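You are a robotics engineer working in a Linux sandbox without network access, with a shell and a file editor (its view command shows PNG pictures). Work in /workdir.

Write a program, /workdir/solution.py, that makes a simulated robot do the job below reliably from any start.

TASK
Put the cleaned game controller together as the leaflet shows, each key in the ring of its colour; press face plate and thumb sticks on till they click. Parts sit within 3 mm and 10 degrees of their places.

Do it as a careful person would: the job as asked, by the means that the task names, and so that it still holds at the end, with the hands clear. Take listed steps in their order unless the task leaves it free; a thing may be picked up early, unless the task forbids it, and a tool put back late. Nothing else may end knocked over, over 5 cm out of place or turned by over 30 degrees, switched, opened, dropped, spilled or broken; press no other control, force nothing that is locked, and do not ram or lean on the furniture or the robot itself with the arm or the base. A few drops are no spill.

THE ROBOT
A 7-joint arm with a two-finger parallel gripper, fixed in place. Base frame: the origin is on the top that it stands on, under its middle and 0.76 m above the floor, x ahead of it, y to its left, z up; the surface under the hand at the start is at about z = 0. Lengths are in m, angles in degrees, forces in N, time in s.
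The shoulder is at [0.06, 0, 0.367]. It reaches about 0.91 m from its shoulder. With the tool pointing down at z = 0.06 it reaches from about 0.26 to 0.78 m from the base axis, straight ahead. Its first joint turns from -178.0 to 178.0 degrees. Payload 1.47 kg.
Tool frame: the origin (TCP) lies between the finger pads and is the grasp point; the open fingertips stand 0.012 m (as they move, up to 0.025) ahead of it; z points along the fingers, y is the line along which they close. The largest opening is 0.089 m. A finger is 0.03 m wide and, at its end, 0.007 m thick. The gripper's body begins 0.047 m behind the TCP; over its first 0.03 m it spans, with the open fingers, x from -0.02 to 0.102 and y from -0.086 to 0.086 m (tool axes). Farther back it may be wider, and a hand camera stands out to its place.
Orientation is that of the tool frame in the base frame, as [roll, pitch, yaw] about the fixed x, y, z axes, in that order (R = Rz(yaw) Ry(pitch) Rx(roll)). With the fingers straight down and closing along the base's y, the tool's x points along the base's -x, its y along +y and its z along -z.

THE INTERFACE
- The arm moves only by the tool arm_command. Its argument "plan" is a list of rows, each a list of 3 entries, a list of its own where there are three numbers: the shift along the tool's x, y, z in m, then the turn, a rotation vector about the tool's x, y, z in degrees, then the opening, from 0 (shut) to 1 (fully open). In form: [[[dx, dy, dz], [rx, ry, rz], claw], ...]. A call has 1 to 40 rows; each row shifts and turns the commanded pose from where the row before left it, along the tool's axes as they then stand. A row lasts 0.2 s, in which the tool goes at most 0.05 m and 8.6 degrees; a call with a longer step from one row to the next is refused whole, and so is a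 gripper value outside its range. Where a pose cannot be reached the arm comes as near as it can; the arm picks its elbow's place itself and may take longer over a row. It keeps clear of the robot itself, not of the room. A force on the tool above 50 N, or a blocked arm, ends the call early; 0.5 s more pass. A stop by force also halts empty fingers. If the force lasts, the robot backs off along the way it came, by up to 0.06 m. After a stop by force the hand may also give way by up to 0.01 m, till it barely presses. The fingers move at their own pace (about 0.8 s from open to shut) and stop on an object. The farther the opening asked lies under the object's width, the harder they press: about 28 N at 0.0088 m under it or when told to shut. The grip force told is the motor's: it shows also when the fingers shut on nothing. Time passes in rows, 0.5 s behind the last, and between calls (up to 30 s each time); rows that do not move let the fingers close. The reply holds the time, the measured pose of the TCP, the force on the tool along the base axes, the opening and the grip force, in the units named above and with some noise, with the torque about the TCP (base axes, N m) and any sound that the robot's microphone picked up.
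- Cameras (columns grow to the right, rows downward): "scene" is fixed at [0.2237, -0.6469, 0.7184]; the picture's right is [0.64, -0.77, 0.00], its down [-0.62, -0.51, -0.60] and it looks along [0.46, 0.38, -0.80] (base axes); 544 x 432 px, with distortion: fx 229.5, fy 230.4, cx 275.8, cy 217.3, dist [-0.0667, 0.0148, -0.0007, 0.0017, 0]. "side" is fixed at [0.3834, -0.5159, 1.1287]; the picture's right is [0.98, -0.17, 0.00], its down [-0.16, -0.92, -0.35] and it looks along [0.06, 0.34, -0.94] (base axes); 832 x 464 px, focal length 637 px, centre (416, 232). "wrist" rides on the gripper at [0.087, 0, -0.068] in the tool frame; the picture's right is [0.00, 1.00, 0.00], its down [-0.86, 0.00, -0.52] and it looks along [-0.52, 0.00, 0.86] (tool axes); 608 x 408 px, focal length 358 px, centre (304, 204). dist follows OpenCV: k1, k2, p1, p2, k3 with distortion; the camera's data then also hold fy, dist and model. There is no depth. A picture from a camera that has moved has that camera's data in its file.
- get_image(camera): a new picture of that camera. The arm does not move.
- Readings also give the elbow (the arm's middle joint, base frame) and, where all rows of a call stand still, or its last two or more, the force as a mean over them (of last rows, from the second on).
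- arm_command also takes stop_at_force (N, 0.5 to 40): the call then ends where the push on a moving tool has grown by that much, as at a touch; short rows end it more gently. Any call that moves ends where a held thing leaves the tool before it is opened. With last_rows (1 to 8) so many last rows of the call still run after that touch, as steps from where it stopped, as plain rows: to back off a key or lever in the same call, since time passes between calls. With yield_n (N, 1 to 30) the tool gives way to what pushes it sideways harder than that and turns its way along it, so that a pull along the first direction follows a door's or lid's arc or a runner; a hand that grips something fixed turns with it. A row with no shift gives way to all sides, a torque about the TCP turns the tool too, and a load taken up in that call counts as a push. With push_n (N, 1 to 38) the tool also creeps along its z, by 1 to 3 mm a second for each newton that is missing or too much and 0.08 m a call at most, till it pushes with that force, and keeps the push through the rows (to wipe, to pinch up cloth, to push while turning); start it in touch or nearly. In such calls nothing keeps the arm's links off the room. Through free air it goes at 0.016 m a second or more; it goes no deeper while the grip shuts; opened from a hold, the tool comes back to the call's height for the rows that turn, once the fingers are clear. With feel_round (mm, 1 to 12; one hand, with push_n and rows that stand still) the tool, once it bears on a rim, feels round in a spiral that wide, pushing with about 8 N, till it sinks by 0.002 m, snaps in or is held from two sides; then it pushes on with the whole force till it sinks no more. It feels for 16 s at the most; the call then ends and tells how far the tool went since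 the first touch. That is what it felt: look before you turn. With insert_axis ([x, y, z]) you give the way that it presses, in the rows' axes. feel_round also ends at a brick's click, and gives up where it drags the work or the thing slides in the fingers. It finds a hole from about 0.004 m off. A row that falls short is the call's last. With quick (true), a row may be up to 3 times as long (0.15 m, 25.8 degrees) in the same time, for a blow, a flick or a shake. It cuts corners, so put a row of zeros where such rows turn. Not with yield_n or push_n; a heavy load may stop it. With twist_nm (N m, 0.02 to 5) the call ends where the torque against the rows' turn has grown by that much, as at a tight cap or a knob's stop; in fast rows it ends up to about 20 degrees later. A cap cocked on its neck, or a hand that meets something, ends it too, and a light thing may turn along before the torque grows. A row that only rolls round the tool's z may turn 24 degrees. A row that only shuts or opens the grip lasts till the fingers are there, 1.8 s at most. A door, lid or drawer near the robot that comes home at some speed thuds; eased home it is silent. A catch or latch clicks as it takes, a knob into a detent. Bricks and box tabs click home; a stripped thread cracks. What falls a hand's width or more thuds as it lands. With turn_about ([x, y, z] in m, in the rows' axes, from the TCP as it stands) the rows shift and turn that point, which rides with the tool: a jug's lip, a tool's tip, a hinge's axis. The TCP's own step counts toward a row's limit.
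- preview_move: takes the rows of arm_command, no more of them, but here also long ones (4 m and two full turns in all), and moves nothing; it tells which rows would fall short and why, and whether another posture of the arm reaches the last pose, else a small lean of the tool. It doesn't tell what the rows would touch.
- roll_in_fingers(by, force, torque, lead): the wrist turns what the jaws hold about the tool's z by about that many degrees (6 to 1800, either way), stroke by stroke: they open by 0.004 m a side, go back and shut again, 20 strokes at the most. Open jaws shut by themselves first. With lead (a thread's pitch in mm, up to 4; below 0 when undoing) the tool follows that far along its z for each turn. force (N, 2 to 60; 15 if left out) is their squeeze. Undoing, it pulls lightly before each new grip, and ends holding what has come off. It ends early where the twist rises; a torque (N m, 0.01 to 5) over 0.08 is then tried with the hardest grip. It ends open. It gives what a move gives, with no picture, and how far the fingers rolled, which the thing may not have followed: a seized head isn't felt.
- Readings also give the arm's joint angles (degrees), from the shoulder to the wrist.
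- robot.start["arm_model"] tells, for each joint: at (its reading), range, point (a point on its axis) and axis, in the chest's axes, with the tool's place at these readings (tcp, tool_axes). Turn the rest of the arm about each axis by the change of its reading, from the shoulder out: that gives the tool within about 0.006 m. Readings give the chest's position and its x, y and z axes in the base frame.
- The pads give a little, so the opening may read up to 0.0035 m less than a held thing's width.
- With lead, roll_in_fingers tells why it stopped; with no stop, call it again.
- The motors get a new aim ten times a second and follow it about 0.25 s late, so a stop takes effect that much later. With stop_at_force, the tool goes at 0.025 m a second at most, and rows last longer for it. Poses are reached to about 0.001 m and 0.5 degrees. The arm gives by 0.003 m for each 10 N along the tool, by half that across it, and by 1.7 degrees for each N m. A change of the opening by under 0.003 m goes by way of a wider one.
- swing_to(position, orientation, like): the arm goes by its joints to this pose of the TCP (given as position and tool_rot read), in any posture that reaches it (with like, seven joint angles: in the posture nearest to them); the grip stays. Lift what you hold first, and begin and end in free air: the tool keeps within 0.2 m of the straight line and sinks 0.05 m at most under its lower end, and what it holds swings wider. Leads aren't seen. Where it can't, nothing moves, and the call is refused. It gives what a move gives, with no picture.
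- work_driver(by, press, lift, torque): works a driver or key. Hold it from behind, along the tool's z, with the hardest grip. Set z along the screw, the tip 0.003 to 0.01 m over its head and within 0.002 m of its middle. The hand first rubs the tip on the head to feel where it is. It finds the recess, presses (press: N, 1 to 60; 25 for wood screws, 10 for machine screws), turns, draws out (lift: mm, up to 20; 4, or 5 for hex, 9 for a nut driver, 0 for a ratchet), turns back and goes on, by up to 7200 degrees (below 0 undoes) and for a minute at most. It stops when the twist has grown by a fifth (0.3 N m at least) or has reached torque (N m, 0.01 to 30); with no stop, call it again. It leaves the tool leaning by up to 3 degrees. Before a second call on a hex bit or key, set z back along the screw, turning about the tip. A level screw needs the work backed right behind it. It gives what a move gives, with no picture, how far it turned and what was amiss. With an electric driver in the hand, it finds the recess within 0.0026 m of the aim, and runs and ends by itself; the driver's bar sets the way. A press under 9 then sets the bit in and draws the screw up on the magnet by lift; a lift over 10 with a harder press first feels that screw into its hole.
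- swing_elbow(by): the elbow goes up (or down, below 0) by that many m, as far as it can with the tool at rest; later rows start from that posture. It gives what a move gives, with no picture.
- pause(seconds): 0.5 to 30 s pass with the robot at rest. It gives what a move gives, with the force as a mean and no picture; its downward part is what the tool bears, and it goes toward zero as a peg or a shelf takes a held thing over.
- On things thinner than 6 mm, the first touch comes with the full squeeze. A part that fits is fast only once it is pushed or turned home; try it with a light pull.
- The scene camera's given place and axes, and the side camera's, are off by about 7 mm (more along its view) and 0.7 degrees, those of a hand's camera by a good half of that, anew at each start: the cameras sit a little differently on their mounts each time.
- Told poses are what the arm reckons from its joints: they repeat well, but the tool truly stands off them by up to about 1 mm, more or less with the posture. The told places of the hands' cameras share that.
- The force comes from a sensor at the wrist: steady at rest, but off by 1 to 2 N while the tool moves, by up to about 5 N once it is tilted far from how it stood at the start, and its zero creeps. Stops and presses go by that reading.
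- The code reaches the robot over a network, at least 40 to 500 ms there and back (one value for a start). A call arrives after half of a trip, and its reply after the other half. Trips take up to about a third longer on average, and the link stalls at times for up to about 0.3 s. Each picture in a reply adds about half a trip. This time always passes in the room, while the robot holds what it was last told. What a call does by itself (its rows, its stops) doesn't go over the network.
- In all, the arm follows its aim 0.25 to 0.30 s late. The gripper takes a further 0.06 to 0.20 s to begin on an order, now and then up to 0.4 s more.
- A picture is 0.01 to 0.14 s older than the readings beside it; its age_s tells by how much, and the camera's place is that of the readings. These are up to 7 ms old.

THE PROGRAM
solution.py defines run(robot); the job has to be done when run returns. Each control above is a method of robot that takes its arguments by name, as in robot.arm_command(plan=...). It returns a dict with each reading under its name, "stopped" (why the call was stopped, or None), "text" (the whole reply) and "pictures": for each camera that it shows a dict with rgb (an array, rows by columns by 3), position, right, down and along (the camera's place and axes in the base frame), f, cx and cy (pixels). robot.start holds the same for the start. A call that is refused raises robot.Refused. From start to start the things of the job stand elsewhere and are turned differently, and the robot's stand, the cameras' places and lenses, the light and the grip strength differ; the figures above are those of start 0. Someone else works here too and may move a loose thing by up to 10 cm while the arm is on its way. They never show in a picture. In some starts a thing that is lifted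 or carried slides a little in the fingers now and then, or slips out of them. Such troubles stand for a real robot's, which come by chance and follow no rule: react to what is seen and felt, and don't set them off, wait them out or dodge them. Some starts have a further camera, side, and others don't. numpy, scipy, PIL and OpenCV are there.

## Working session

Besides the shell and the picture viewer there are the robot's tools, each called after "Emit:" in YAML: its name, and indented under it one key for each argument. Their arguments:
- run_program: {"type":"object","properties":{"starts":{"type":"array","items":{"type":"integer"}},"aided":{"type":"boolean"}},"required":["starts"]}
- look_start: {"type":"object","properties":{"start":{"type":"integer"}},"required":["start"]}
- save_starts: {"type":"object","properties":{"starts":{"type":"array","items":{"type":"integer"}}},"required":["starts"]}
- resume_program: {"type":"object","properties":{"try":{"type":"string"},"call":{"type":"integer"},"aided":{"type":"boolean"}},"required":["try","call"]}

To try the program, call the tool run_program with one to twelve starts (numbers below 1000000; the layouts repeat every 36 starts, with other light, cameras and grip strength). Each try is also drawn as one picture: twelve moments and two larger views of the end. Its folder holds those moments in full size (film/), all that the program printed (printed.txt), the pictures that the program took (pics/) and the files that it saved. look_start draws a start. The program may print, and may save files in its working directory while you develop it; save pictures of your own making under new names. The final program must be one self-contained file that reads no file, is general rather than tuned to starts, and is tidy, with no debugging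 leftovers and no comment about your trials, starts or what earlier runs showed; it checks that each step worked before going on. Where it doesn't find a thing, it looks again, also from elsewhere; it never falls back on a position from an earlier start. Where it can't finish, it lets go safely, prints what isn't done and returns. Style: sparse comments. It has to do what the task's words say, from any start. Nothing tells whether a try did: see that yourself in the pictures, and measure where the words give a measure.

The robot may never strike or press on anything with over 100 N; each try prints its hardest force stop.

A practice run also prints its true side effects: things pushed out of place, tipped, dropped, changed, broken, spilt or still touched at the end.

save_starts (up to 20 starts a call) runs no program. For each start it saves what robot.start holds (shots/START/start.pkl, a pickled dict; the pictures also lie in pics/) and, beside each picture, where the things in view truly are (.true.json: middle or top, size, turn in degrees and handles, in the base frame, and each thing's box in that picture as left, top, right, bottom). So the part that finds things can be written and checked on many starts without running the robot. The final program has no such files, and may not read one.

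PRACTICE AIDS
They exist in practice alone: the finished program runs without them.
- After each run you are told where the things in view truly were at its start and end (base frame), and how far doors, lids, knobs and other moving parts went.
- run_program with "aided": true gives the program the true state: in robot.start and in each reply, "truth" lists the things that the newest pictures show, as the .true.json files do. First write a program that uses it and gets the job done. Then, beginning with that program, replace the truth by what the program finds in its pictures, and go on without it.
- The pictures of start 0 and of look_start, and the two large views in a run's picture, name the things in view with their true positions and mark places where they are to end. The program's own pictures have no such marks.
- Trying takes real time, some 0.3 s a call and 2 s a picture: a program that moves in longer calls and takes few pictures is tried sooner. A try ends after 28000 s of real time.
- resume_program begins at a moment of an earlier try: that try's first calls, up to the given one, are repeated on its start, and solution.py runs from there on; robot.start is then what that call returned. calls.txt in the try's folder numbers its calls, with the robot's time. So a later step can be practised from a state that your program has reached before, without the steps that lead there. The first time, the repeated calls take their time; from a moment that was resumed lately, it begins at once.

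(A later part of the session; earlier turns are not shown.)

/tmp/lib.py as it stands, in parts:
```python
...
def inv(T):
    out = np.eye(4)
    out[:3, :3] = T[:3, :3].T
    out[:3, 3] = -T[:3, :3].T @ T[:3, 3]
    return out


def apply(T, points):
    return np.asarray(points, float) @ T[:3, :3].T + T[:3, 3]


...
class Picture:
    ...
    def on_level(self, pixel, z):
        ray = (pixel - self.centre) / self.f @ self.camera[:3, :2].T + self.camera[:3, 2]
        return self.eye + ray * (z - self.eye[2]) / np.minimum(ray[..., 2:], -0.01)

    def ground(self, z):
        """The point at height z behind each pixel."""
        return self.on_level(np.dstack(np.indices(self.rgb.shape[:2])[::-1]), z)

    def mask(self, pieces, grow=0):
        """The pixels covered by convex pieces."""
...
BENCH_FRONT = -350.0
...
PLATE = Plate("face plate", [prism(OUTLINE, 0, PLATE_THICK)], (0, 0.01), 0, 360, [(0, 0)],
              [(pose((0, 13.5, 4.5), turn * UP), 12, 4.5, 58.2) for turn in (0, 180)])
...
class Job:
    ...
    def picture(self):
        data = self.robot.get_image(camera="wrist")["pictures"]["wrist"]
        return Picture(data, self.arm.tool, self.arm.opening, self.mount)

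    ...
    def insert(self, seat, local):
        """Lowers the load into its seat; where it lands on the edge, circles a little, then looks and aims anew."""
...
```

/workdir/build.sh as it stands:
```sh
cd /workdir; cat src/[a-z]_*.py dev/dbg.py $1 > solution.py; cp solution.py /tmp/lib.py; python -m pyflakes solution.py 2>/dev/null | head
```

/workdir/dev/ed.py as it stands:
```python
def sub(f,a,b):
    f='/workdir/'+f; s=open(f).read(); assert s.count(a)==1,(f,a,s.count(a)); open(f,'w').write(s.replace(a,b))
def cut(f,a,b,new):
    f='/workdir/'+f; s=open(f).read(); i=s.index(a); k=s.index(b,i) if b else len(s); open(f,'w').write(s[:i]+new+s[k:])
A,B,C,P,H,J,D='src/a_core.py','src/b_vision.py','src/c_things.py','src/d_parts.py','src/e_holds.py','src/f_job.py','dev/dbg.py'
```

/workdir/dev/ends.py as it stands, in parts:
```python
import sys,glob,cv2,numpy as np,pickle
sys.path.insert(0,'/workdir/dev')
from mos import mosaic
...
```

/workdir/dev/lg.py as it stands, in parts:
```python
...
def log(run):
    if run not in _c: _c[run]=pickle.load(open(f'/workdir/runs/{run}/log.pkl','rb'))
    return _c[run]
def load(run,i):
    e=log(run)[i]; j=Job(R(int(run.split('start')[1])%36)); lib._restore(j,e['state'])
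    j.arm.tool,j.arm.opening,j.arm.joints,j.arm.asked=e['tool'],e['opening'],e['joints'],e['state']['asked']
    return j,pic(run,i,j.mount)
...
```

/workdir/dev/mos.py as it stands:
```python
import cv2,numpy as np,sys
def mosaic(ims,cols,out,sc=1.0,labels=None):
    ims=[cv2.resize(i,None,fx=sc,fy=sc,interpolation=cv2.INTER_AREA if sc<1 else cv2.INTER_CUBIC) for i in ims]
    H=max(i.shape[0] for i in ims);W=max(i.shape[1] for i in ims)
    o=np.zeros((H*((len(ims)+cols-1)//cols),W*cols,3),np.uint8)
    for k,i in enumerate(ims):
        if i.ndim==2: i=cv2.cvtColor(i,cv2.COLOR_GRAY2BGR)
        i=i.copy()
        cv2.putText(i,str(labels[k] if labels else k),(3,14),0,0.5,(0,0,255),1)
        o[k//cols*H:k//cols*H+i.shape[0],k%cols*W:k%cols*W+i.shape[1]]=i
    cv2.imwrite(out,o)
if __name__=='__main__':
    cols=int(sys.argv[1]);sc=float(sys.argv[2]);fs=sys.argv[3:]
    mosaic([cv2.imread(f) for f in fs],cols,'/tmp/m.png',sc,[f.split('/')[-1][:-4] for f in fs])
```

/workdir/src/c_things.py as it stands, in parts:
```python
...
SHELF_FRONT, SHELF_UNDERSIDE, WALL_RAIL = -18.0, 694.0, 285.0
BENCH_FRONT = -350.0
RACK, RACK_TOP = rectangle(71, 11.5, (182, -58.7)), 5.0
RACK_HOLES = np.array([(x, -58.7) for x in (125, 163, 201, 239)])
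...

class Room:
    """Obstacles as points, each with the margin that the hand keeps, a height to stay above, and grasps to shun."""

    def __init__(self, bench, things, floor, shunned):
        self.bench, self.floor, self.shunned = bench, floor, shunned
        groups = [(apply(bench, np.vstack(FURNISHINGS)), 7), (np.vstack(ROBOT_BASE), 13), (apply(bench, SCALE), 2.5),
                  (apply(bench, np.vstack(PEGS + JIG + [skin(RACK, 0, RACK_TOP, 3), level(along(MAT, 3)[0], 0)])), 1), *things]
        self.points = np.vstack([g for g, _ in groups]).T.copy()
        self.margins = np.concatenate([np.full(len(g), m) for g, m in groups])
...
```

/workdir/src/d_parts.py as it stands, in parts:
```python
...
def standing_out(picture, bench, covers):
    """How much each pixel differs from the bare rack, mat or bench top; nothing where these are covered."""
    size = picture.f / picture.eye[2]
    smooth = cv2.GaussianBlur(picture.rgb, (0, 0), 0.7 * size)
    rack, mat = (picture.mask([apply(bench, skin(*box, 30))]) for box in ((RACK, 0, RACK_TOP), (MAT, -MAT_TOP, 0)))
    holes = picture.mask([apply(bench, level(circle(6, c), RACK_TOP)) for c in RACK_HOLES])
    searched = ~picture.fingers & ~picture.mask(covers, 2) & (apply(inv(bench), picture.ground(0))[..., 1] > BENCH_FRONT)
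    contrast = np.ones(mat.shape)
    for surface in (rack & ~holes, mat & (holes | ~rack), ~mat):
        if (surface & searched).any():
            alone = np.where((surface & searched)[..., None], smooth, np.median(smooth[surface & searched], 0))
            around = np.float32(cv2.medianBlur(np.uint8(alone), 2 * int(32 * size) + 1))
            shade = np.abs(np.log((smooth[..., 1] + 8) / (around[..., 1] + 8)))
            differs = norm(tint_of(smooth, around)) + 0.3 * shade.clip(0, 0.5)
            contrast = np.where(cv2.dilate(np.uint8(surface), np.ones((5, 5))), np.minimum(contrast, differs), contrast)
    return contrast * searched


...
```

View /tmp/m.png

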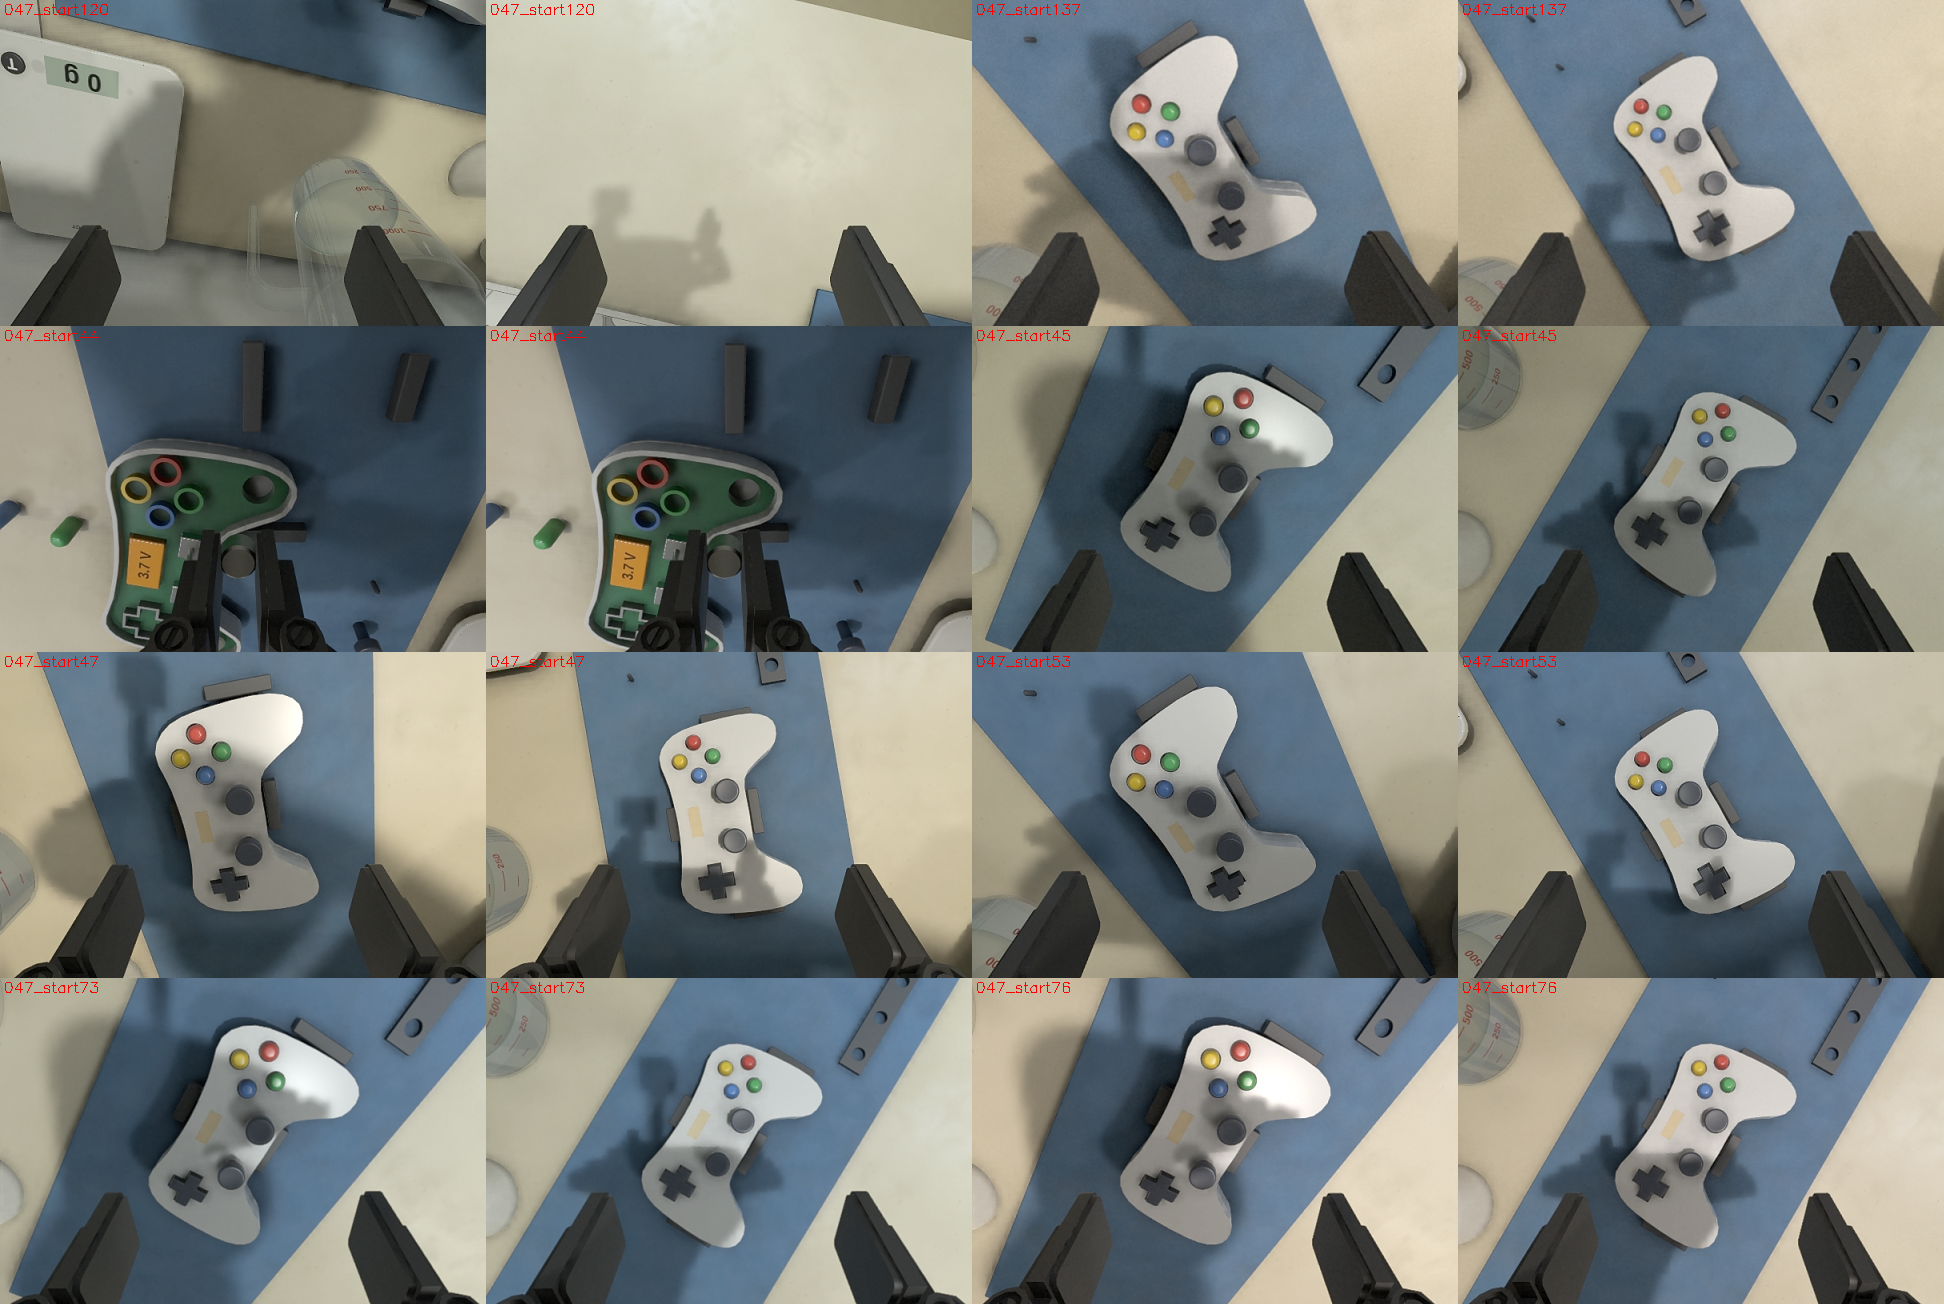

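```bash
cd /workdir && cat > dev/t_tmp.py <<'E'
from lg import *
run='047_start120'
for i in range(126,135):
    j,p=load(run,i); print(i,apply(inv(j.bench),p.tool[:3,3]),apply(inv(j.bench),p.on_level(p.centre,10)),[(q.kind.name,apply(inv(j.bench),q.centre),round(q.share,2)) for q in j.loose if q.kind is not PLATE])
E
python dev/t_tmp.py; python dev/lg.py 3 0.8 047_start120:128,129,130,131,132,133; grep -B2 -A6 "no route" runs/046_start39/notes.txt | cut -c1-170 | head -40;  grep -B2 -A3 "no route" runs/046_start4[23]/notes.txt | cut -c1-190
```

```text
126 [-320.2   73.6  194.4] [-266.5   39.4    3.6] [('motor', array([178.9, -64.9,  10.5]), np.float64(0.32)), ('motor', array([274.9, 130.2,   2. ]), np.float64(0.27)), ('motor', array([273.7,  99.1,   0.5]), np.float64(0.26)), ('motor', array([-334.3,   -5.5,    2. ]), np.float64(0.35)), ('motor', array([-149.4,  143.7,    2. ]), np.float64(0.28)), ('thumb stick', array([343.8, 355.7,   6.4]), np.float64(0.27)), ('motor', array([223.2, -52.1,  10.9]), np.float64(0.39)), ('cross key', array([-388.2,   20.2,    6.5]), np.float64(0.43)), ('yellow key', array([-382.9,   39.7,   -0.6]), np.float64(0.43)), ('motor', array([243.3, -63.5,  11.5]), np.float64(0.35)), ('motor', array([123.9, -65.3,   8.7]), np.float64(0.31))]
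127 [266.4 280.6 126.4] [273.4 368.    3.6] [('motor', array([178.9, -64.9,  10.5]), np.float64(0.32)), ('motor', array([274.9, 130.2,   2. ]), np.float64(0.27)), ('motor', array([273.7,  99.1,   0.5]), np.float64(0.26)), ('motor', array([-334.3,   -5.5,    2. ]), np.float64(0.35)), ('motor', array([-149.4,  143.7,    2. ]), np.float64(0.28)), ('thumb stick', array([343.8, 355.7,   6.4]), np.float64(0.27)), ('motor', array([223.2, -52.1,  10.9]), np.float64(0.39)), ('cross key', array([-388.2,   20.2,    6.5]), np.float64(0.43)), ('yellow key', array([-382.9,   39.7,   -0.6]), np.float64(0.43)), ('motor', array([243.3, -63.5,  11.5]), np.float64(0.35)), ('motor', array([123.9, -65.3,   8.7]), np.float64(0.31)), ('motor', array([-287.2,  -38. ,    2. ]), np.float64(0.44))]
128 [-85.4  90.2 200.6] [-115.4  118.2    3.6] [('motor', array([178.9, -64.9,  10.5]), np.float64(0.32)), ('motor', array([274.9, 130.2,   2. ]), np.float64(0.27)), ('motor', array([273.7,  99.1,   0.5]), np.float64(0.26)), ('motor', array([-334.3,   -5.5,    2. ]), np.float64(0.35)), ('motor', array([-149.4,  143.7,    2. ]), np.float64(0.28)), ('thumb stick', array([343.8, 355.7,   6.4]), np.float64(0.27)), ('motor', array([223.2, -52.1,  10.9]), np.float64(0.39)), ('cross key', array([-388.2,   20.2,    6.5]), np.float64(0.43)), ('yellow key', array([-382.9,   39.7,   -0.6]), np.float64(0.43)), ('motor', array([243.3, -63.5,  11.5]), np.float64(0.35)), ('motor', array([123.9, -65.3,   8.7]), np.float64(0.31)), ('motor', array([-287.2,  -38. ,    2. ]), np.float64(0.44))]
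129 [266.  280.8 126. ] [272.6 367.3   3.6] [('motor', array([178.9, -64.9,  10.5]), np.float64(0.32)), ('motor', array([274.9, 130.2,   2. ]), np.float64(0.27)), ('motor', array([273.7,  99.1,   0.5]), np.float64(0.26)), ('motor', array([-334.3,   -5.5,    2. ]), np.float64(0.35)), ('motor', array([-149.4,  143.7,    2. ]), np.float64(0.28)), ('thumb stick', array([343.8, 355.7,   6.4]), np.float64(0.27)), ('motor', array([223.2, -52.1,  10.9]), np.float64(0.39)), ('cross key', array([-388.2,   20.2,    6.5]), np.float64(0.43)), ('yellow key', array([-382.9,   39.7,   -0.6]), np.float64(0.43)), ('motor', array([243.3, -63.5,  11.5]), np.float64(0.35)), ('motor', array([123.9, -65.3,   8.7]), np.float64(0.31)), ('motor', array([-287.2,  -38. ,    2. ]), np.float64(0.44))]
130 [115.3 170.6 200.6] [ 85.3 199.8   3.6] [('motor', array([178.9, -64.9,  10.5]), np.float64(0.32)), ('motor', array([274.9, 130.2,   2. ]), np.float64(0.27)), ('motor', array([273.7,  99.1,   0.5]), np.float64(0.26)), ('motor', array([-334.3,   -5.5,    2. ]), np.float64(0.35)), ('motor', array([-149.4,  143.7,    2. ]), np.float64(0.28)), ('thumb stick', array([343.8, 355.7,   6.4]), np.float64(0.27)), ('motor', array([223.2, -52.1,  10.9]), np.float64(0.39)), ('cross key', array([-388.2,   20.2,    6.5]), np.float64(0.43)), ('yellow key', array([-382.9,   39.7,   -0.6]), np.float64(0.43)), ('motor', array([243.3, -63.5,  11.5]), np.float64(0.35)), ('motor', array([123.9, -65.3,   8.7]), np.float64(0.31)), ('motor', array([-287.2,  -38. ,    2. ]), np.float64(0.44))]
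131 [338.6 271.7 128.9] [345.4 362.6   3.6] [('motor', array([178.9, -64.9,  10.5]), np.float64(0.32)), ('motor', array([274.9, 130.2,   2. ]), np.float64(0.27)), ('motor', array([273.7,  99.1,   0.5]), np.float64(0.26)), ('motor', array([-334.3,   -5.5,    2. ]), np.float64(0.35)), ('motor', array([-149.4,  143.7,    2. ]), np.float64(0.28)), ('thumb stick', array([343.8, 355.7,   6.4]), np.float64(0.27)), ('motor', array([223.2, -52.1,  10.9]), np.float64(0.39)), ('cross key', array([-388.2,   20.2,    6.5]), np.float64(0.43)), ('yellow key', array([-382.9,   39.7,   -0.6]), np.float64(0.43)), ('motor', array([243.3, -63.5,  11.5]), np.float64(0.35)), ('motor', array([123.9, -65.3,   8.7]), np.float64(0.31)), ('motor', array([-287.2,  -38. ,    2. ]), np.float64(0.44)), ('motor', array([-173.4,  126.5,    0.5]), np.float64(0.33)), ('motor', array([227. , 126.6,   2. ]), np.float64(0.3))]
132 [338.6 278.6 119.5] [343.6 357.7   3.6] [('motor', array([178.9, -64.9,  10.5]), np.float64(0.32)), ('motor', array([274.9, 130.2,   2. ]), np.float64(0.27)), ('motor', array([273.7,  99.1,   0.5]), np.float64(0.26)), ('motor', array([-334.3,   -5.5,    2. ]), np.float64(0.35)), ('motor', array([-149.4,  143.7,    2. ]), np.float64(0.28)), ('thumb stick', array([343.8, 355.7,   6.4]), np.float64(0.27)), ('motor', array([223.2, -52.1,  10.9]), np.float64(0.39)), ('cross key', array([-388.2,   20.2,    6.5]), np.float64(0.43)), ('yellow key', array([-382.9,   39.7,   -0.6]), np.float64(0.43)), ('motor', array([243.3, -63.5,  11.5]), np.float64(0.35)), ('motor', array([123.9, -65.3,   8.7]), np.float64(0.31)), ('motor', array([-287.2,  -38. ,    2. ]), np.float64(0.44)), ('motor', array([-173.4,  126.5,    0.5]), np.float64(0.33)), ('motor', array([227. , 126.6,   2. ]), np.float64(0.3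))]
133 [363.  217.8 243.3] [341.  212.4   3.6] [('motor', array([178.9, -64.9,  10.5]), np.float64(0.32)), ('motor', array([274.9, 130.2,   2. ]), np.float64(0.27)), ('motor', array([273.7,  99.1,   0.5]), np.float64(0.26)), ('motor', array([-334.3,   -5.5,    2. ]), np.float64(0.35)), ('motor', array([-149.4,  143.7,    2. ]), np.float64(0.28)), ('motor', array([223.2, -52.1,  10.9]), np.float64(0.39)), ('cross key', array([-388.2,   20.2,    6.5]), np.float64(0.43)), ('yellow key', array([-382.9,   39.7,   -0.6]), np.float64(0.43)), ('motor', array([243.3, -63.5,  11.5]), np.float64(0.35)), ('motor', array([123.9, -65.3,   8.7]), np.float64(0.31)), ('motor', array([-287.2,  -38. ,    2. ]), np.float64(0.44)), ('motor', array([-173.4,  126.5,    0.5]), np.float64(0.33)), ('motor', array([227. , 126.6,   2. ]), np.float64(0.3)), ('motor', array([335.8, 329.4,   2. ]), np.float64(0.42))]
134 [200.7  74.5 204.7] [187.2  72.9   3.6] [('motor', array([178.9, -64.9,  10.5]), np.float64(0.32)), ('motor', array([274.9, 130.2,   2. ]), np.float64(0.27)), ('motor', array([273.7,  99.1,   0.5]), np.float64(0.26)), ('motor', array([-334.3,   -5.5,    2. ]), np.float64(0.35)), ('motor', array([-149.4,  143.7,    2. ]), np.float64(0.28)), ('motor', array([223.2, -52.1,  10.9]), np.float64(0.39)), ('cross key', array([-388.2,   20.2,    6.5]), np.float64(0.43)), ('yellow key', array([-382.9,   39.7,   -0.6]), np.float64(0.43)), ('motor', array([243.3, -63.5,  11.5]), np.float64(0.35)), ('motor', array([123.9, -65.3,   8.7]), np.float64(0.31)), ('motor', array([-287.2,  -38. ,    2. ]), np.float64(0.44)), ('motor', array([-173.4,  126.5,    0.5]), np.float64(0.33)), ('motor', array([227. , 126.6,   2. ]), np.float64(0.3)), ('motor', array([335.8, 329.4,   2. ]), np.float64(0.42)), ('cross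 key', array([509.1, 312.2,   7.2]), np.float64(0.49)), ('motor', array([495.6, 296. ,   2. ]), np.float64(0.29)), ('motor', array([358.7, 139.4,   2. ]), np.float64(0.27))]
 539 p69 found yellow key [ 204.8 -123.9  -0.2] 90.00 0.74
 539 p69 restage yellow key 90.00 0.00 [-11.0  0.0 25.4] 1.95 [ 80.0 -94.0 10.2] 55.39 55.39
 547 p69 no route [-34.2 27.6  1.3 121.6  6.2 33.7 51.8] [ 55.6 71.9 -57.7 141.7  3.7 -6.9 96.0] False
 547 p69 no route [-34.2 27.6  1.3 121.6  6.2 33.7 51.8] [ 55.6 71.9 -57.7 141.7  3.7 -6.9 96.0] True
 547 p69 no route [-34.2 27.6  1.3 121.6  6.2 33.7 51.8] [ 55.7 72.3 -55.0 141.2 18.0 -6.7 84.0] False
 547 p69 no route [-34.2 27.6  1.3 121.6  6.2 33.7 51.8] [ 55.7 72.3 -55.0 141.2 18.0 -6.7 84.0] True
 547 p69 no route [-34.2 27.6  1.3 121.6  6.2 33.7 51.8] [ 55.8 72.9 -52.7 139.9 32.1 -6.3 72.0] False
 547 p69 no route [-34.2 27.6  1.3 121.6  6.2 33.7 51.8] [ 55.8 72.9 -52.7 139.9 32.1 -6.3 72.0] True
 547 p69 TROUBLE no clear way for the hand
 571 p71 found yellow key [ 204.6 -124.0  -0.4] 89.99 0.87
 571 p71 restage yellow key 89.99 90.00 [-12.0  0.0 22.2] 3.38 [ 0.0 85.0 5.4] 24.23 55.56
 589 p72 hover [-0.3 -0.4 -0.0] 0.94 0.87
 596 p72 gripped 20.50 [ 1.0 0.8 -0.6]
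 617 p74 found yellow key [-0.9 85.1 6.1] 90.01 0.92
runs/046_start42/notes.txt- 507 p70 found green key [ 80.1 -94.3  5.1] 90.00 0.71
runs/046_start42/notes.txt- 507 p70 restage green key 90.00 0.00 [-9.5 0.0 27.4] 1.95 [ 30.0 -94.0 10.2] 81.45 81.45
runs/046_start42/notes.txt: 514 p70 no route [ -19.6  9.7  -0.4 154.6 -10.6  11.6 -144.4] [ 81.8 87.0 -52.1 167.2 -2.5 -45.6 111.5] False
runs/046_start42/notes.txt: 514 p70 no route [ -19.6  9.7  -0.4 154.6 -10.6  11.6 -144.4] [ 81.8 87.0 -52.1 167.2 -2.5 -45.6 111.5] True
runs/046_start42/notes.txt- 514 p70 TROUBLE no clear way for the hand
runs/046_start42/notes.txt- 527 p72 found green key [ 80.5 -94.3  4.8] 90.00 0.70
runs/046_start42/notes.txt- 527 p72 restage green key 90.00 90.00 [ 0.9 0.0 23.2] 4.05 [ 0.0 85.0 5.4] 21.77 52.77
--
runs/046_start43/notes.txt- 303 p36 hover [-0.1 -0.7 -0.0] 0.61 0.53
runs/046_start43/notes.txt- 309 p36 gripped 15.60 [ 0.2 -0.1 0.6]
runs/046_start43/notes.txt: 311 p36 no route [-104.6  73.8  56.7 151.3  -5.1  -1.9 -106.1] [-56.2 17.1 13.8 147.6 62.5 29.6 33.0] False
runs/046_start43/notes.txt: 311 p36 no route [-104.6  73.8  56.7 151.3  -5.1  -1.9 -106.1] [-56.2 17.1 13.8 147.6 62.5 29.6 33.0] True
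runs/046_start43/notes.txt- 317 p36 halved [-109.8  68.7  63.0 155.2 -14.1  1.0 -92.1] [-112.9  37.0  57.9 152.9  -7.1  13.4  83.0]
runs/046_start43/notes.txt- 343 p38 found motor [ 30.1 -93.8  5.7] 0.04 0.63
runs/046_start43/notes.txt- 343 p38 hold [ 0.0 0.0 26.3] 0.00 16 2.32 26.03
```

View /tmp/m.png

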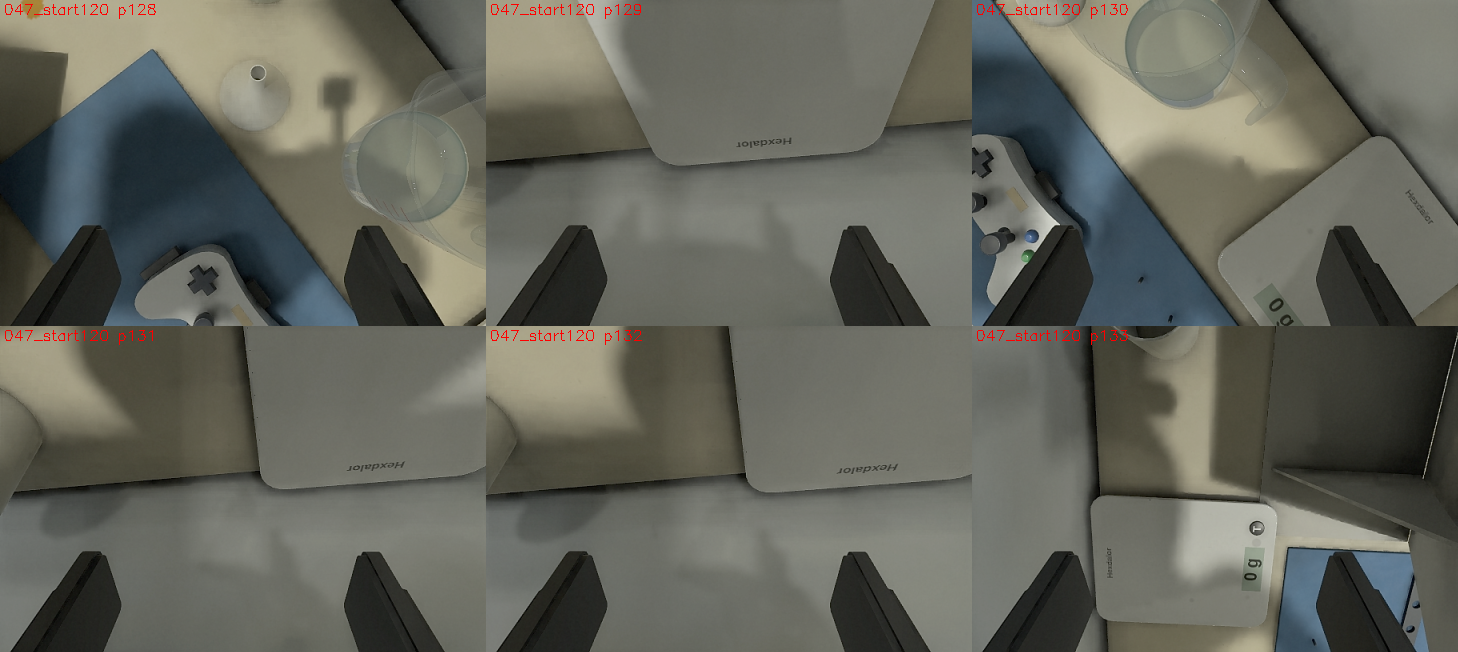

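```bash
cd /workdir && grep -n BENCH_FRONT src/*.py && cat > /tmp/e.py <<'E'
import sys; sys.path.insert(0,'/workdir/dev')
from ed import *
sub(C,'BENCH_FRONT = -350.0\n','')
sub(C,'''class Room:''','''def in_the_open(bench, points):
    """Whether the points lie on the bench, in front of the things at its back."""
    x, y, _ = np.moveaxis(apply(inv(bench), points), -1, 0)
    return (y > -350) & (y < np.select([x < -340, x < 160, x < 285], [60, 230, 140], -25))


class Room:''')
sub(P,'''~picture.mask(covers, 2) & (apply(inv(bench), picture.ground(0))[..., 1] > BENCH_FRONT)''','''~picture.mask(covers, 2) & in_the_open(bench, picture.ground(0))''')
E
python /tmp/e.py && sh build.sh; python - <<'E'
import json,glob,numpy as np,sys
sys.path[:0]=['/workdir/dev']
import re
P=[]
for d in glob.glob('/workdir/runs/04[3-7]*/notes.txt'):
    for l in open(d):
        m=re.search(r'found ([a-z ]+) \[(.*?)\]',l)
        if m and 'plate' not in m.group(1): P.append([float(x) for x in re.findall(r'-?\d+\.\d',m.group(2))])
P=np.array(P); print(P.min(0),P.max(0)); print(P[(P[:,0]>275)&(P[:,1]>-70)]); print(P[P[:,1]>95])
E
```

```text
src/c_things.py:46:BENCH_FRONT = -350.0
src/d_parts.py:160:    searched = ~picture.fingers & ~picture.mask(covers, 2) & (apply(inv(bench), picture.ground(0))[..., 1] > BENCH_FRONT)
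[-199.8 -248.8   -1.5] [358.6 198.2  12.8]
[[310.5 -53.2   5. ]
 [280.2 -63.4   4.5]
 [279.7 -69.2   4.1]
 [327.9 -61.6   4. ]
 [311.1 -54.8   4. ]]
[[-164.1   96.    10.6]
 [ 193.2   99.8   10.4]
 [ 192.6  100.2   10.4]
 [ 224.6   98.3    8.9]
 [ 265.1  102.6   10.3]
 [ 192.5   99.6   10.2]
 [ 221.9  107.    10.3]
 [ 219.1  111.4   11.3]
 [ 261.4  104.1    6.9]
 [ 210.9  111.4   12.8]
 [ 115.2  198.2    4.2]
 [ 197.4   96.5   12.3]
 [ 205.8  111.    11. ]
 [ 241.   104.8   12.1]
 [ 213.5  110.4   10.7]
 [ 258.2  107.5   12.3]
 [-163.8   96.7   10.7]]
```

Emit:
run_program:
  starts: [49,51,52,56,61,63,66,67,68,69]

```text
start 49: the program ran to its end; ended at 537 s after 316 calls; force stops 0; side effects: none; picture: runs/048_start49/film.png
truly, at the start (base frame, m): rumble motor middle [0.54, -0.25, 0.013], turned 82.0 degrees; rumble motor middle [0.522, -0.201, 0.013], turned -79.0 degrees; orange battery middle [0.274, -0.261, 0.007], turned 142.0 degrees; yellow push key middle [0.453, -0.341, 0.01], turned 7.0 degrees; red push key middle [0.455, -0.258, 0.016], turned 98.0 degrees; green push key middle [0.465, -0.293, 0.01], turned -28.0 degrees; blue push key middle [0.556, -0.342, 0.01], turned -6.0 degrees; cross key middle [0.612, -0.155, 0.016], turned -49.0 degrees; face plate middle [0.256, 0.082, 0.011], turned -45.0 degrees; thumb stick middle [0.499, -0.269, 0.018], turned 175.0 degrees; thumb stick middle [0.602, -0.109, 0.018], turned 128.0 degrees; controller shell middle [0.384, -0.047, 0.022], turned -45.0 degrees; blue work mat middle [0.389, -0.042, 0.008], turned -45.0 degrees
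truly, at the end (base frame, m): 
truly, parts that move: kitchen scale tare button slides from 0 (shut) to 2 (open) mm: -0 at the start, -0 to -0 on the way, -0 at the end; right bench drawer slides from 0 (shut) to 310 (open) mm: 0 at the start, 0 to 0 on the way, 0 at the end; left bench drawer slides from 0 (shut) to 310 (open) mm: 0 at the start, 0 to 0 on the way, 0 at the end
filled 11 clicks 3 cpu 77

start 51: the program ran to its end; ended at 732 s after 357 calls; force stops 0; side effects: none; picture: runs/048_start51/film.png
truly, at the start (base frame, m): rumble motor middle [0.66, 0.345, 0.013], turned -153.0 degrees; rumble motor middle [0.644, 0.393, 0.013], turned 48.0 degrees; orange battery middle [0.64, 0.295, 0.013], turned 90.0 degrees; yellow push key middle [0.629, 0.351, 0.016], turned -145.0 degrees; red push key middle [0.737, 0.207, 0.01], turned 11.0 degrees; green push key middle [0.498, 0.1, 0.01], turned 133.0 degrees; blue push key middle [0.443, 0.096, 0.01], turned -178.0 degrees; cross key middle [0.585, 0.048, 0.01], turned -157.0 degrees; face plate middle [0.24, 0.317, 0.011], turned 88.0 degrees; thumb stick middle [0.653, 0.143, 0.012], turned -142.0 degrees; thumb stick middle [0.59, 0.355, 0.018], turned 0.0 degrees; controller shell middle [0.405, 0.289, 0.022], turned 0.0 degrees; blue work mat middle [0.405, 0.295, 0.008], turned 0.0 degrees
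truly, at the end (base frame, m): 
truly, parts that move: right bench drawer slides from 0 (shut) to 310 (open) mm: 0 at the start, 0 to 0 on the way, 0 at the end; kitchen scale tare button slides from 0 (shut) to 2 (open) mm: -0 at the start, -0 to -0 on the way, -0 at the end; left bench drawer slides from 0 (shut) to 310 (open) mm: 0 at the start, 0 to 0 on the way, 0 at the end
filled 11 clicks 3 cpu 89

start 52: the program ran to its end; ended at 764 s after 419 calls; force stops 0; side effects: none; picture: runs/048_start52/film.png
truly, at the start (base frame, m): rumble motor middle [0.324, -0.258, 0.007], turned 40.0 degrees; rumble motor middle [0.57, -0.137, 0.013], turned -51.0 degrees; orange battery middle [0.547, -0.223, 0.013], turned 76.0 degrees; yellow push key middle [0.46, -0.24, 0.016], turned -137.0 degrees; red push key middle [0.605, -0.124, 0.016], turned 25.0 degrees; green push key middle [0.516, -0.31, 0.01], turned 4.0 degrees; blue push key middle [0.373, -0.345, 0.01], turned -108.0 degrees; cross key middle [0.599, -0.165, 0.016], turned -45.0 degrees; face plate middle [0.256, 0.082, 0.011], turned -45.0 degrees; thumb stick middle [0.527, -0.095, 0.018], turned -45.0 degrees; thumb stick middle [0.447, -0.273, 0.012], turned 97.0 degrees; controller shell middle [0.384, -0.047, 0.022], turned -45.0 degrees; blue work mat middle [0.389, -0.042, 0.008], turned -45.0 degrees
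truly, at the end (base frame, m): 
truly, parts that move: right bench drawer slides from 0 (shut) to 310 (open) mm: 0 at the start, 0 to 0 on the way, 0 at the end; kitchen scale tare button slides from 0 (shut) to 2 (open) mm: -0 at the start, -0 to -0 on the way, -0 at the end; left bench drawer slides from 0 (shut) to 310 (open) mm: 0 at the start, 0 to 0 on the way, 0 at the end
the cross key has slid in the fingers
filled 11 clicks 3 cpu 104

start 56: the program ran to its end; ended at 513 s after 309 calls; force stops 0; side effects: none; picture: runs/048_start56/film.png
truly, at the start (base frame, m): 
truly, at the end (base frame, m): 
truly, parts that move: right bench drawer slides from 0 (shut) to 310 (open) mm: 0 at the start, 0 to 0 on the way, 0 at the end; kitchen scale tare button slides from 0 (shut) to 2 (open) mm: -0 at the start, -0 to -0 on the way, -0 at the end; left bench drawer slides from 0 (shut) to 310 (open) mm: 0 at the start, 0 to 0 on the way, 0 at the end
filled 11 clicks 3 cpu 77

start 61: the program ran to its end; ended at 963 s after 375 calls; force stops 0; side effects: none; picture: runs/048_start61/film.png
truly, at the start (base frame, m): rumble motor middle [0.717, -0.148, 0.013], turned 41.0 degrees; rumble motor middle [0.423, -0.258, 0.007], turned 157.0 degrees; orange battery middle [0.576, -0.391, 0.007], turned -143.0 degrees; yellow push key middle [0.663, -0.264, 0.016], turned 155.0 degrees; red push key middle [0.482, -0.291, 0.01], turned 163.0 degrees; green push key middle [0.529, -0.382, 0.01], turned 168.0 degrees; blue push key middle [0.612, -0.317, 0.016], turned -156.0 degrees; cross key middle [0.705, -0.2, 0.016], turned -45.0 degrees; face plate middle [0.384, 0.072, 0.011], turned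 38.0 degrees; thumb stick middle [0.647, -0.23, 0.018], turned -18.0 degrees; thumb stick middle [0.513, -0.314, 0.012], turned -7.0 degrees
truly, at the end (base frame, m): rumble motor middle [0.515, -0.147, 0.017], turned 126.0 degrees; rumble motor middle [0.426, -0.058, 0.017], turned -158.0 degrees; orange battery middle [0.508, -0.064, 0.017], turned 134.0 degrees; yellow push key middle [0.663, -0.264, 0.016], turned 155.0 degrees; red push key middle [0.482, -0.291, 0.01], turned 163.0 degrees; green push key middle [0.529, -0.382, 0.01], turned 168.0 degrees; blue push key middle [0.612, -0.317, 0.016], turned -156.0 degrees; cross key middle [0.468, -0.033, 0.028], turned 135.0 degrees; face plate middle [0.384, 0.072, 0.011], turned 38.0 degrees; thumb stick middle [0.647, -0.23, 0.018], turned -18.0 degrees; thumb stick middle [0.513, -0.314, 0.012], turned -7.0 degrees; controller leaflet middle [0.884, -0.389, 0.133], turned -45.0 degrees; kitchen scale tare button middle [0.816, -0.181, 0.019], slid to -0.0 (shut 0.0, open 0.002)
truly, parts that move: kitchen scale tare button slides from 0 (shut) to 2 (open) mm: -0 at the start, -0 to -0 on the way, -0 at the end
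stopped in row 6: the held thing left the tool; the commanded 
no cross key is in sight
no cross key is in sight
no cross key is in sight
no cross key is in sight
no cross key is in sight
no cross key is in sight
no cross key is in sight
Stopped: no cross key is in sight. Not in place: cross key, blue key, red key, yellow key, green key, face plate, thumb stick, thumb stick.
filled 3 clicks 0 cpu 464

start 63: the program ran to its end; ended at 550 s after 313 calls; force stops 0; side effects: none; picture: runs/048_start63/film.png
truly, at the start (base frame, m): 
truly, at the end (base frame, m): 
truly, parts that move: kitchen scale tare button slides from 0 (shut) to 2 (open) mm: -0 at the start, -0 to -0 on the way, -0 at the end; left bench drawer slides from 0 (shut) to 310 (open) mm: 0 at the start, 0 to 0 on the way, 0 at the end
filled 11 clicks 3 cpu 64

start 66: the program ran to its end; ended at 759 s after 406 calls; force stops 0; side effects: none; picture: runs/048_start66/film.png
truly, at the start (base frame, m): 
truly, at the end (base frame, m): 
truly, parts that move: kitchen scale tare button slides from 0 (shut) to 2 (open) mm: -0 at the start, -0 to -0 on the way, -0 at the end
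the held thing left the tool; the commanded pose is now the me
stopped in row 15: the held thing left the tool; the commanded
filled 11 clicks 3 cpu 98

start 67: the program ran to its end; ended at 775 s after 367 calls; force stops 0; side effects: none; picture: runs/048_start67/film.png
truly, at the start (base frame, m): rumble motor middle [0.57, -0.301, 0.013], turned -66.0 degrees; rumble motor middle [0.664, -0.165, 0.013], turned 106.0 degrees; orange battery middle [0.523, -0.338, 0.007], turned -71.0 degrees; yellow push key middle [0.616, -0.259, 0.016], turned -42.0 degrees; red push key middle [0.625, -0.175, 0.016], turned -175.0 degrees; green push key middle [0.496, -0.275, 0.01], turned 156.0 degrees; blue push key middle [0.579, -0.204, 0.016], turned 69.0 degrees; cross key middle [0.453, -0.353, 0.01], turned 167.0 degrees; face plate middle [0.326, 0.082, 0.011], turned -45.0 degrees; thumb stick middle [0.539, -0.26, 0.018], turned 142.0 degrees; thumb stick middle [0.633, -0.131, 0.018], turned -45.0 degrees; controller shell middle [0.455, -0.047, 0.022], turned -45.0 degrees; blue work mat middle [0.46, -0.042, 0.008], turned -45.0 degrees
truly, at the end (base frame, m): 
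truly, parts that move: right bench drawer slides from 0 (shut) to 310 (open) mm: 0 at the start, 0 to 0 on the way, 0 at the end; kitchen scale tare button slides from 0 (shut) to 2 (open) mm: -0 at the start, -0 to -0 on the way, -0 at the end
the held thing left the tool; the commanded pose is now the me
filled 11 clicks 3 cpu 88

start 68: the program ran to its end; ended at 691 s after 382 calls; force stops 0; side effects: none; picture: runs/048_start68/film.png
truly, at the start (base frame, m): rumble motor middle [0.704, -0.152, 0.013], turned -43.0 degrees; rumble motor middle [0.49, -0.336, 0.007], turned 48.0 degrees; orange battery middle [0.462, -0.288, 0.007], turned -179.0 degrees; yellow push key middle [0.633, -0.214, 0.016], turned 178.0 degrees; red push key middle [0.346, -0.013, 0.016], turned -35.0 degrees; green push key middle [0.618, -0.293, 0.016], turned -45.0 degrees; blue push key middle [0.667, -0.265, 0.016], turned 147.0 degrees; cross key middle [0.725, -0.187, 0.016], turned 158.0 degrees; face plate middle [0.355, 0.109, 0.011], turned 141.0 degrees; thumb stick middle [0.633, -0.131, 0.018], turned -45.0 degrees; thumb stick middle [0.396, -0.291, 0.012], turned -1.0 degrees; controller shell middle [0.491, -0.082, 0.022], turned -45.0 degrees; blue work mat middle [0.495, -0.078, 0.008], turned -45.0 degrees
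truly, at the end (base frame, m): 
truly, parts that move: kitchen scale tare button slides from 0 (shut) to 2 (open) mm: -0 at the start, -0 to -0 on the way, -0 at the end
the motor is no longer where it was seen
the held thing left the tool; the commanded pose is now the me
filled 11 clicks 3 cpu 121

start 69: the program ran to its end; ended at 604 s after 321 calls; force stops 0; side effects: none; picture: runs/048_start69/film.png
truly, at the start (base frame, m): rumble motor middle [0.484, -0.138, 0.013], turned -45.0 degrees; rumble motor middle [0.286, -0.319, 0.007], turned 173.0 degrees; orange battery middle [0.53, -0.205, 0.013], turned -26.0 degrees; yellow push key middle [0.365, -0.339, 0.01], turned 105.0 degrees; red push key middle [0.329, -0.185, 0.01], turned -105.0 degrees; green push key middle [0.398, -0.395, 0.01], turned 79.0 degrees; blue push key middle [0.458, -0.204, 0.016], turned -45.0 degrees; cross key middle [0.601, -0.178, 0.016], turned 39.0 degrees; face plate middle [0.256, 0.082, 0.011], turned -45.0 degrees; thumb stick middle [0.236, -0.02, 0.018], turned 88.0 degrees; thumb stick middle [0.562, -0.131, 0.018], turned -45.0 degrees
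truly, at the end (base frame, m): 
truly, parts that move: kitchen scale tare button slides from 0 (shut) to 2 (open) mm: -0 at the start, -0 to -0 on the way, -0 at the end
filled 11 clicks 3 cpu 97
```

```bash
cd /workdir; grep -v "no route" runs/048_start61/notes.txt | sed -n '/found cross/,$p' | cut -c1-160 | head -40; cat > dev/t_tmp.py <<'E'
from lg import *
run='048_start61'
for i,e in enumerate(log(run)[:60]): print(i,round(e['state']['time']),end='; ')
j,p=load(run,30); print(apply(inv(j.bench),(468,-33,28)))
E
python dev/t_tmp.py
```

```text
 182 p32 found cross key [234.2 69.3  8.9] 0.21 0.49
 182 p32 hold [-5.9 0.0 25.7] -8.00 26.40 10.71 7.72
 188 p33 hover [ 0.6 0.5 -0.2] 0.85 0.66
 194 p33 gripped 26.90 [-0.0 0.6 -1.3]
 201 p34 in hand [-0.5 -0.5 -0.4 0.7] 0.72
 201 p34 shell [-0.5 -0.5 0.2 -0.1] 0.88
 204 p34 TROUBLE stopped in row 6: the held thing left the tool; the commanded pose is now the measured one
 214 p35 changes [35.7 11.1 10.7]
 221 p38 fallen cross key [-50.6 18.8 21.4] 2.36 0.42
 231 p41 fallen cross key [-15.8 -4.3 20.4] 74.26 0.33
 241 p44 fallen cross key [-4.5 26.2 19.0] 90.08 0.00
 314 p57 TROUBLE no cross key is in sight
 394 p70 TROUBLE no cross key is in sight
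 484 p83 TROUBLE no cross key is in sight
 606 p96 TROUBLE no cross key is in sight
 729 p109 TROUBLE no cross key is in sight
 835 p122 TROUBLE no cross key is in sight
 956 p135 TROUBLE no cross key is in sight
0 7; 1 9; 2 13; 3 16; 4 20; 5 24; 6 27; 7 29; 8 32; 9 33; 10 42; 11 47; 12 51; 13 57; 14 59; 15 65; 16 77; 17 91; 18 94; 19 96; 20 98; 21 109; 22 119; 23 133; 24 137; 25 140; 26 142; 27 150; 28 162; 29 175; 30 178; 31 180; 32 182; 33 188; 34 201; 35 214; 36 216; 37 218; 38 221; 39 226; 40 229; 41 231; 42 236; 43 238; 44 241; 45 246; 46 252; 47 258; 48 264; 49 271; 50 275; 51 282; 52 288; 53 291; 54 296; 55 302; 56 309; 57 314; 58 318; 59 320; [-50.3  18.5  21.7]
```

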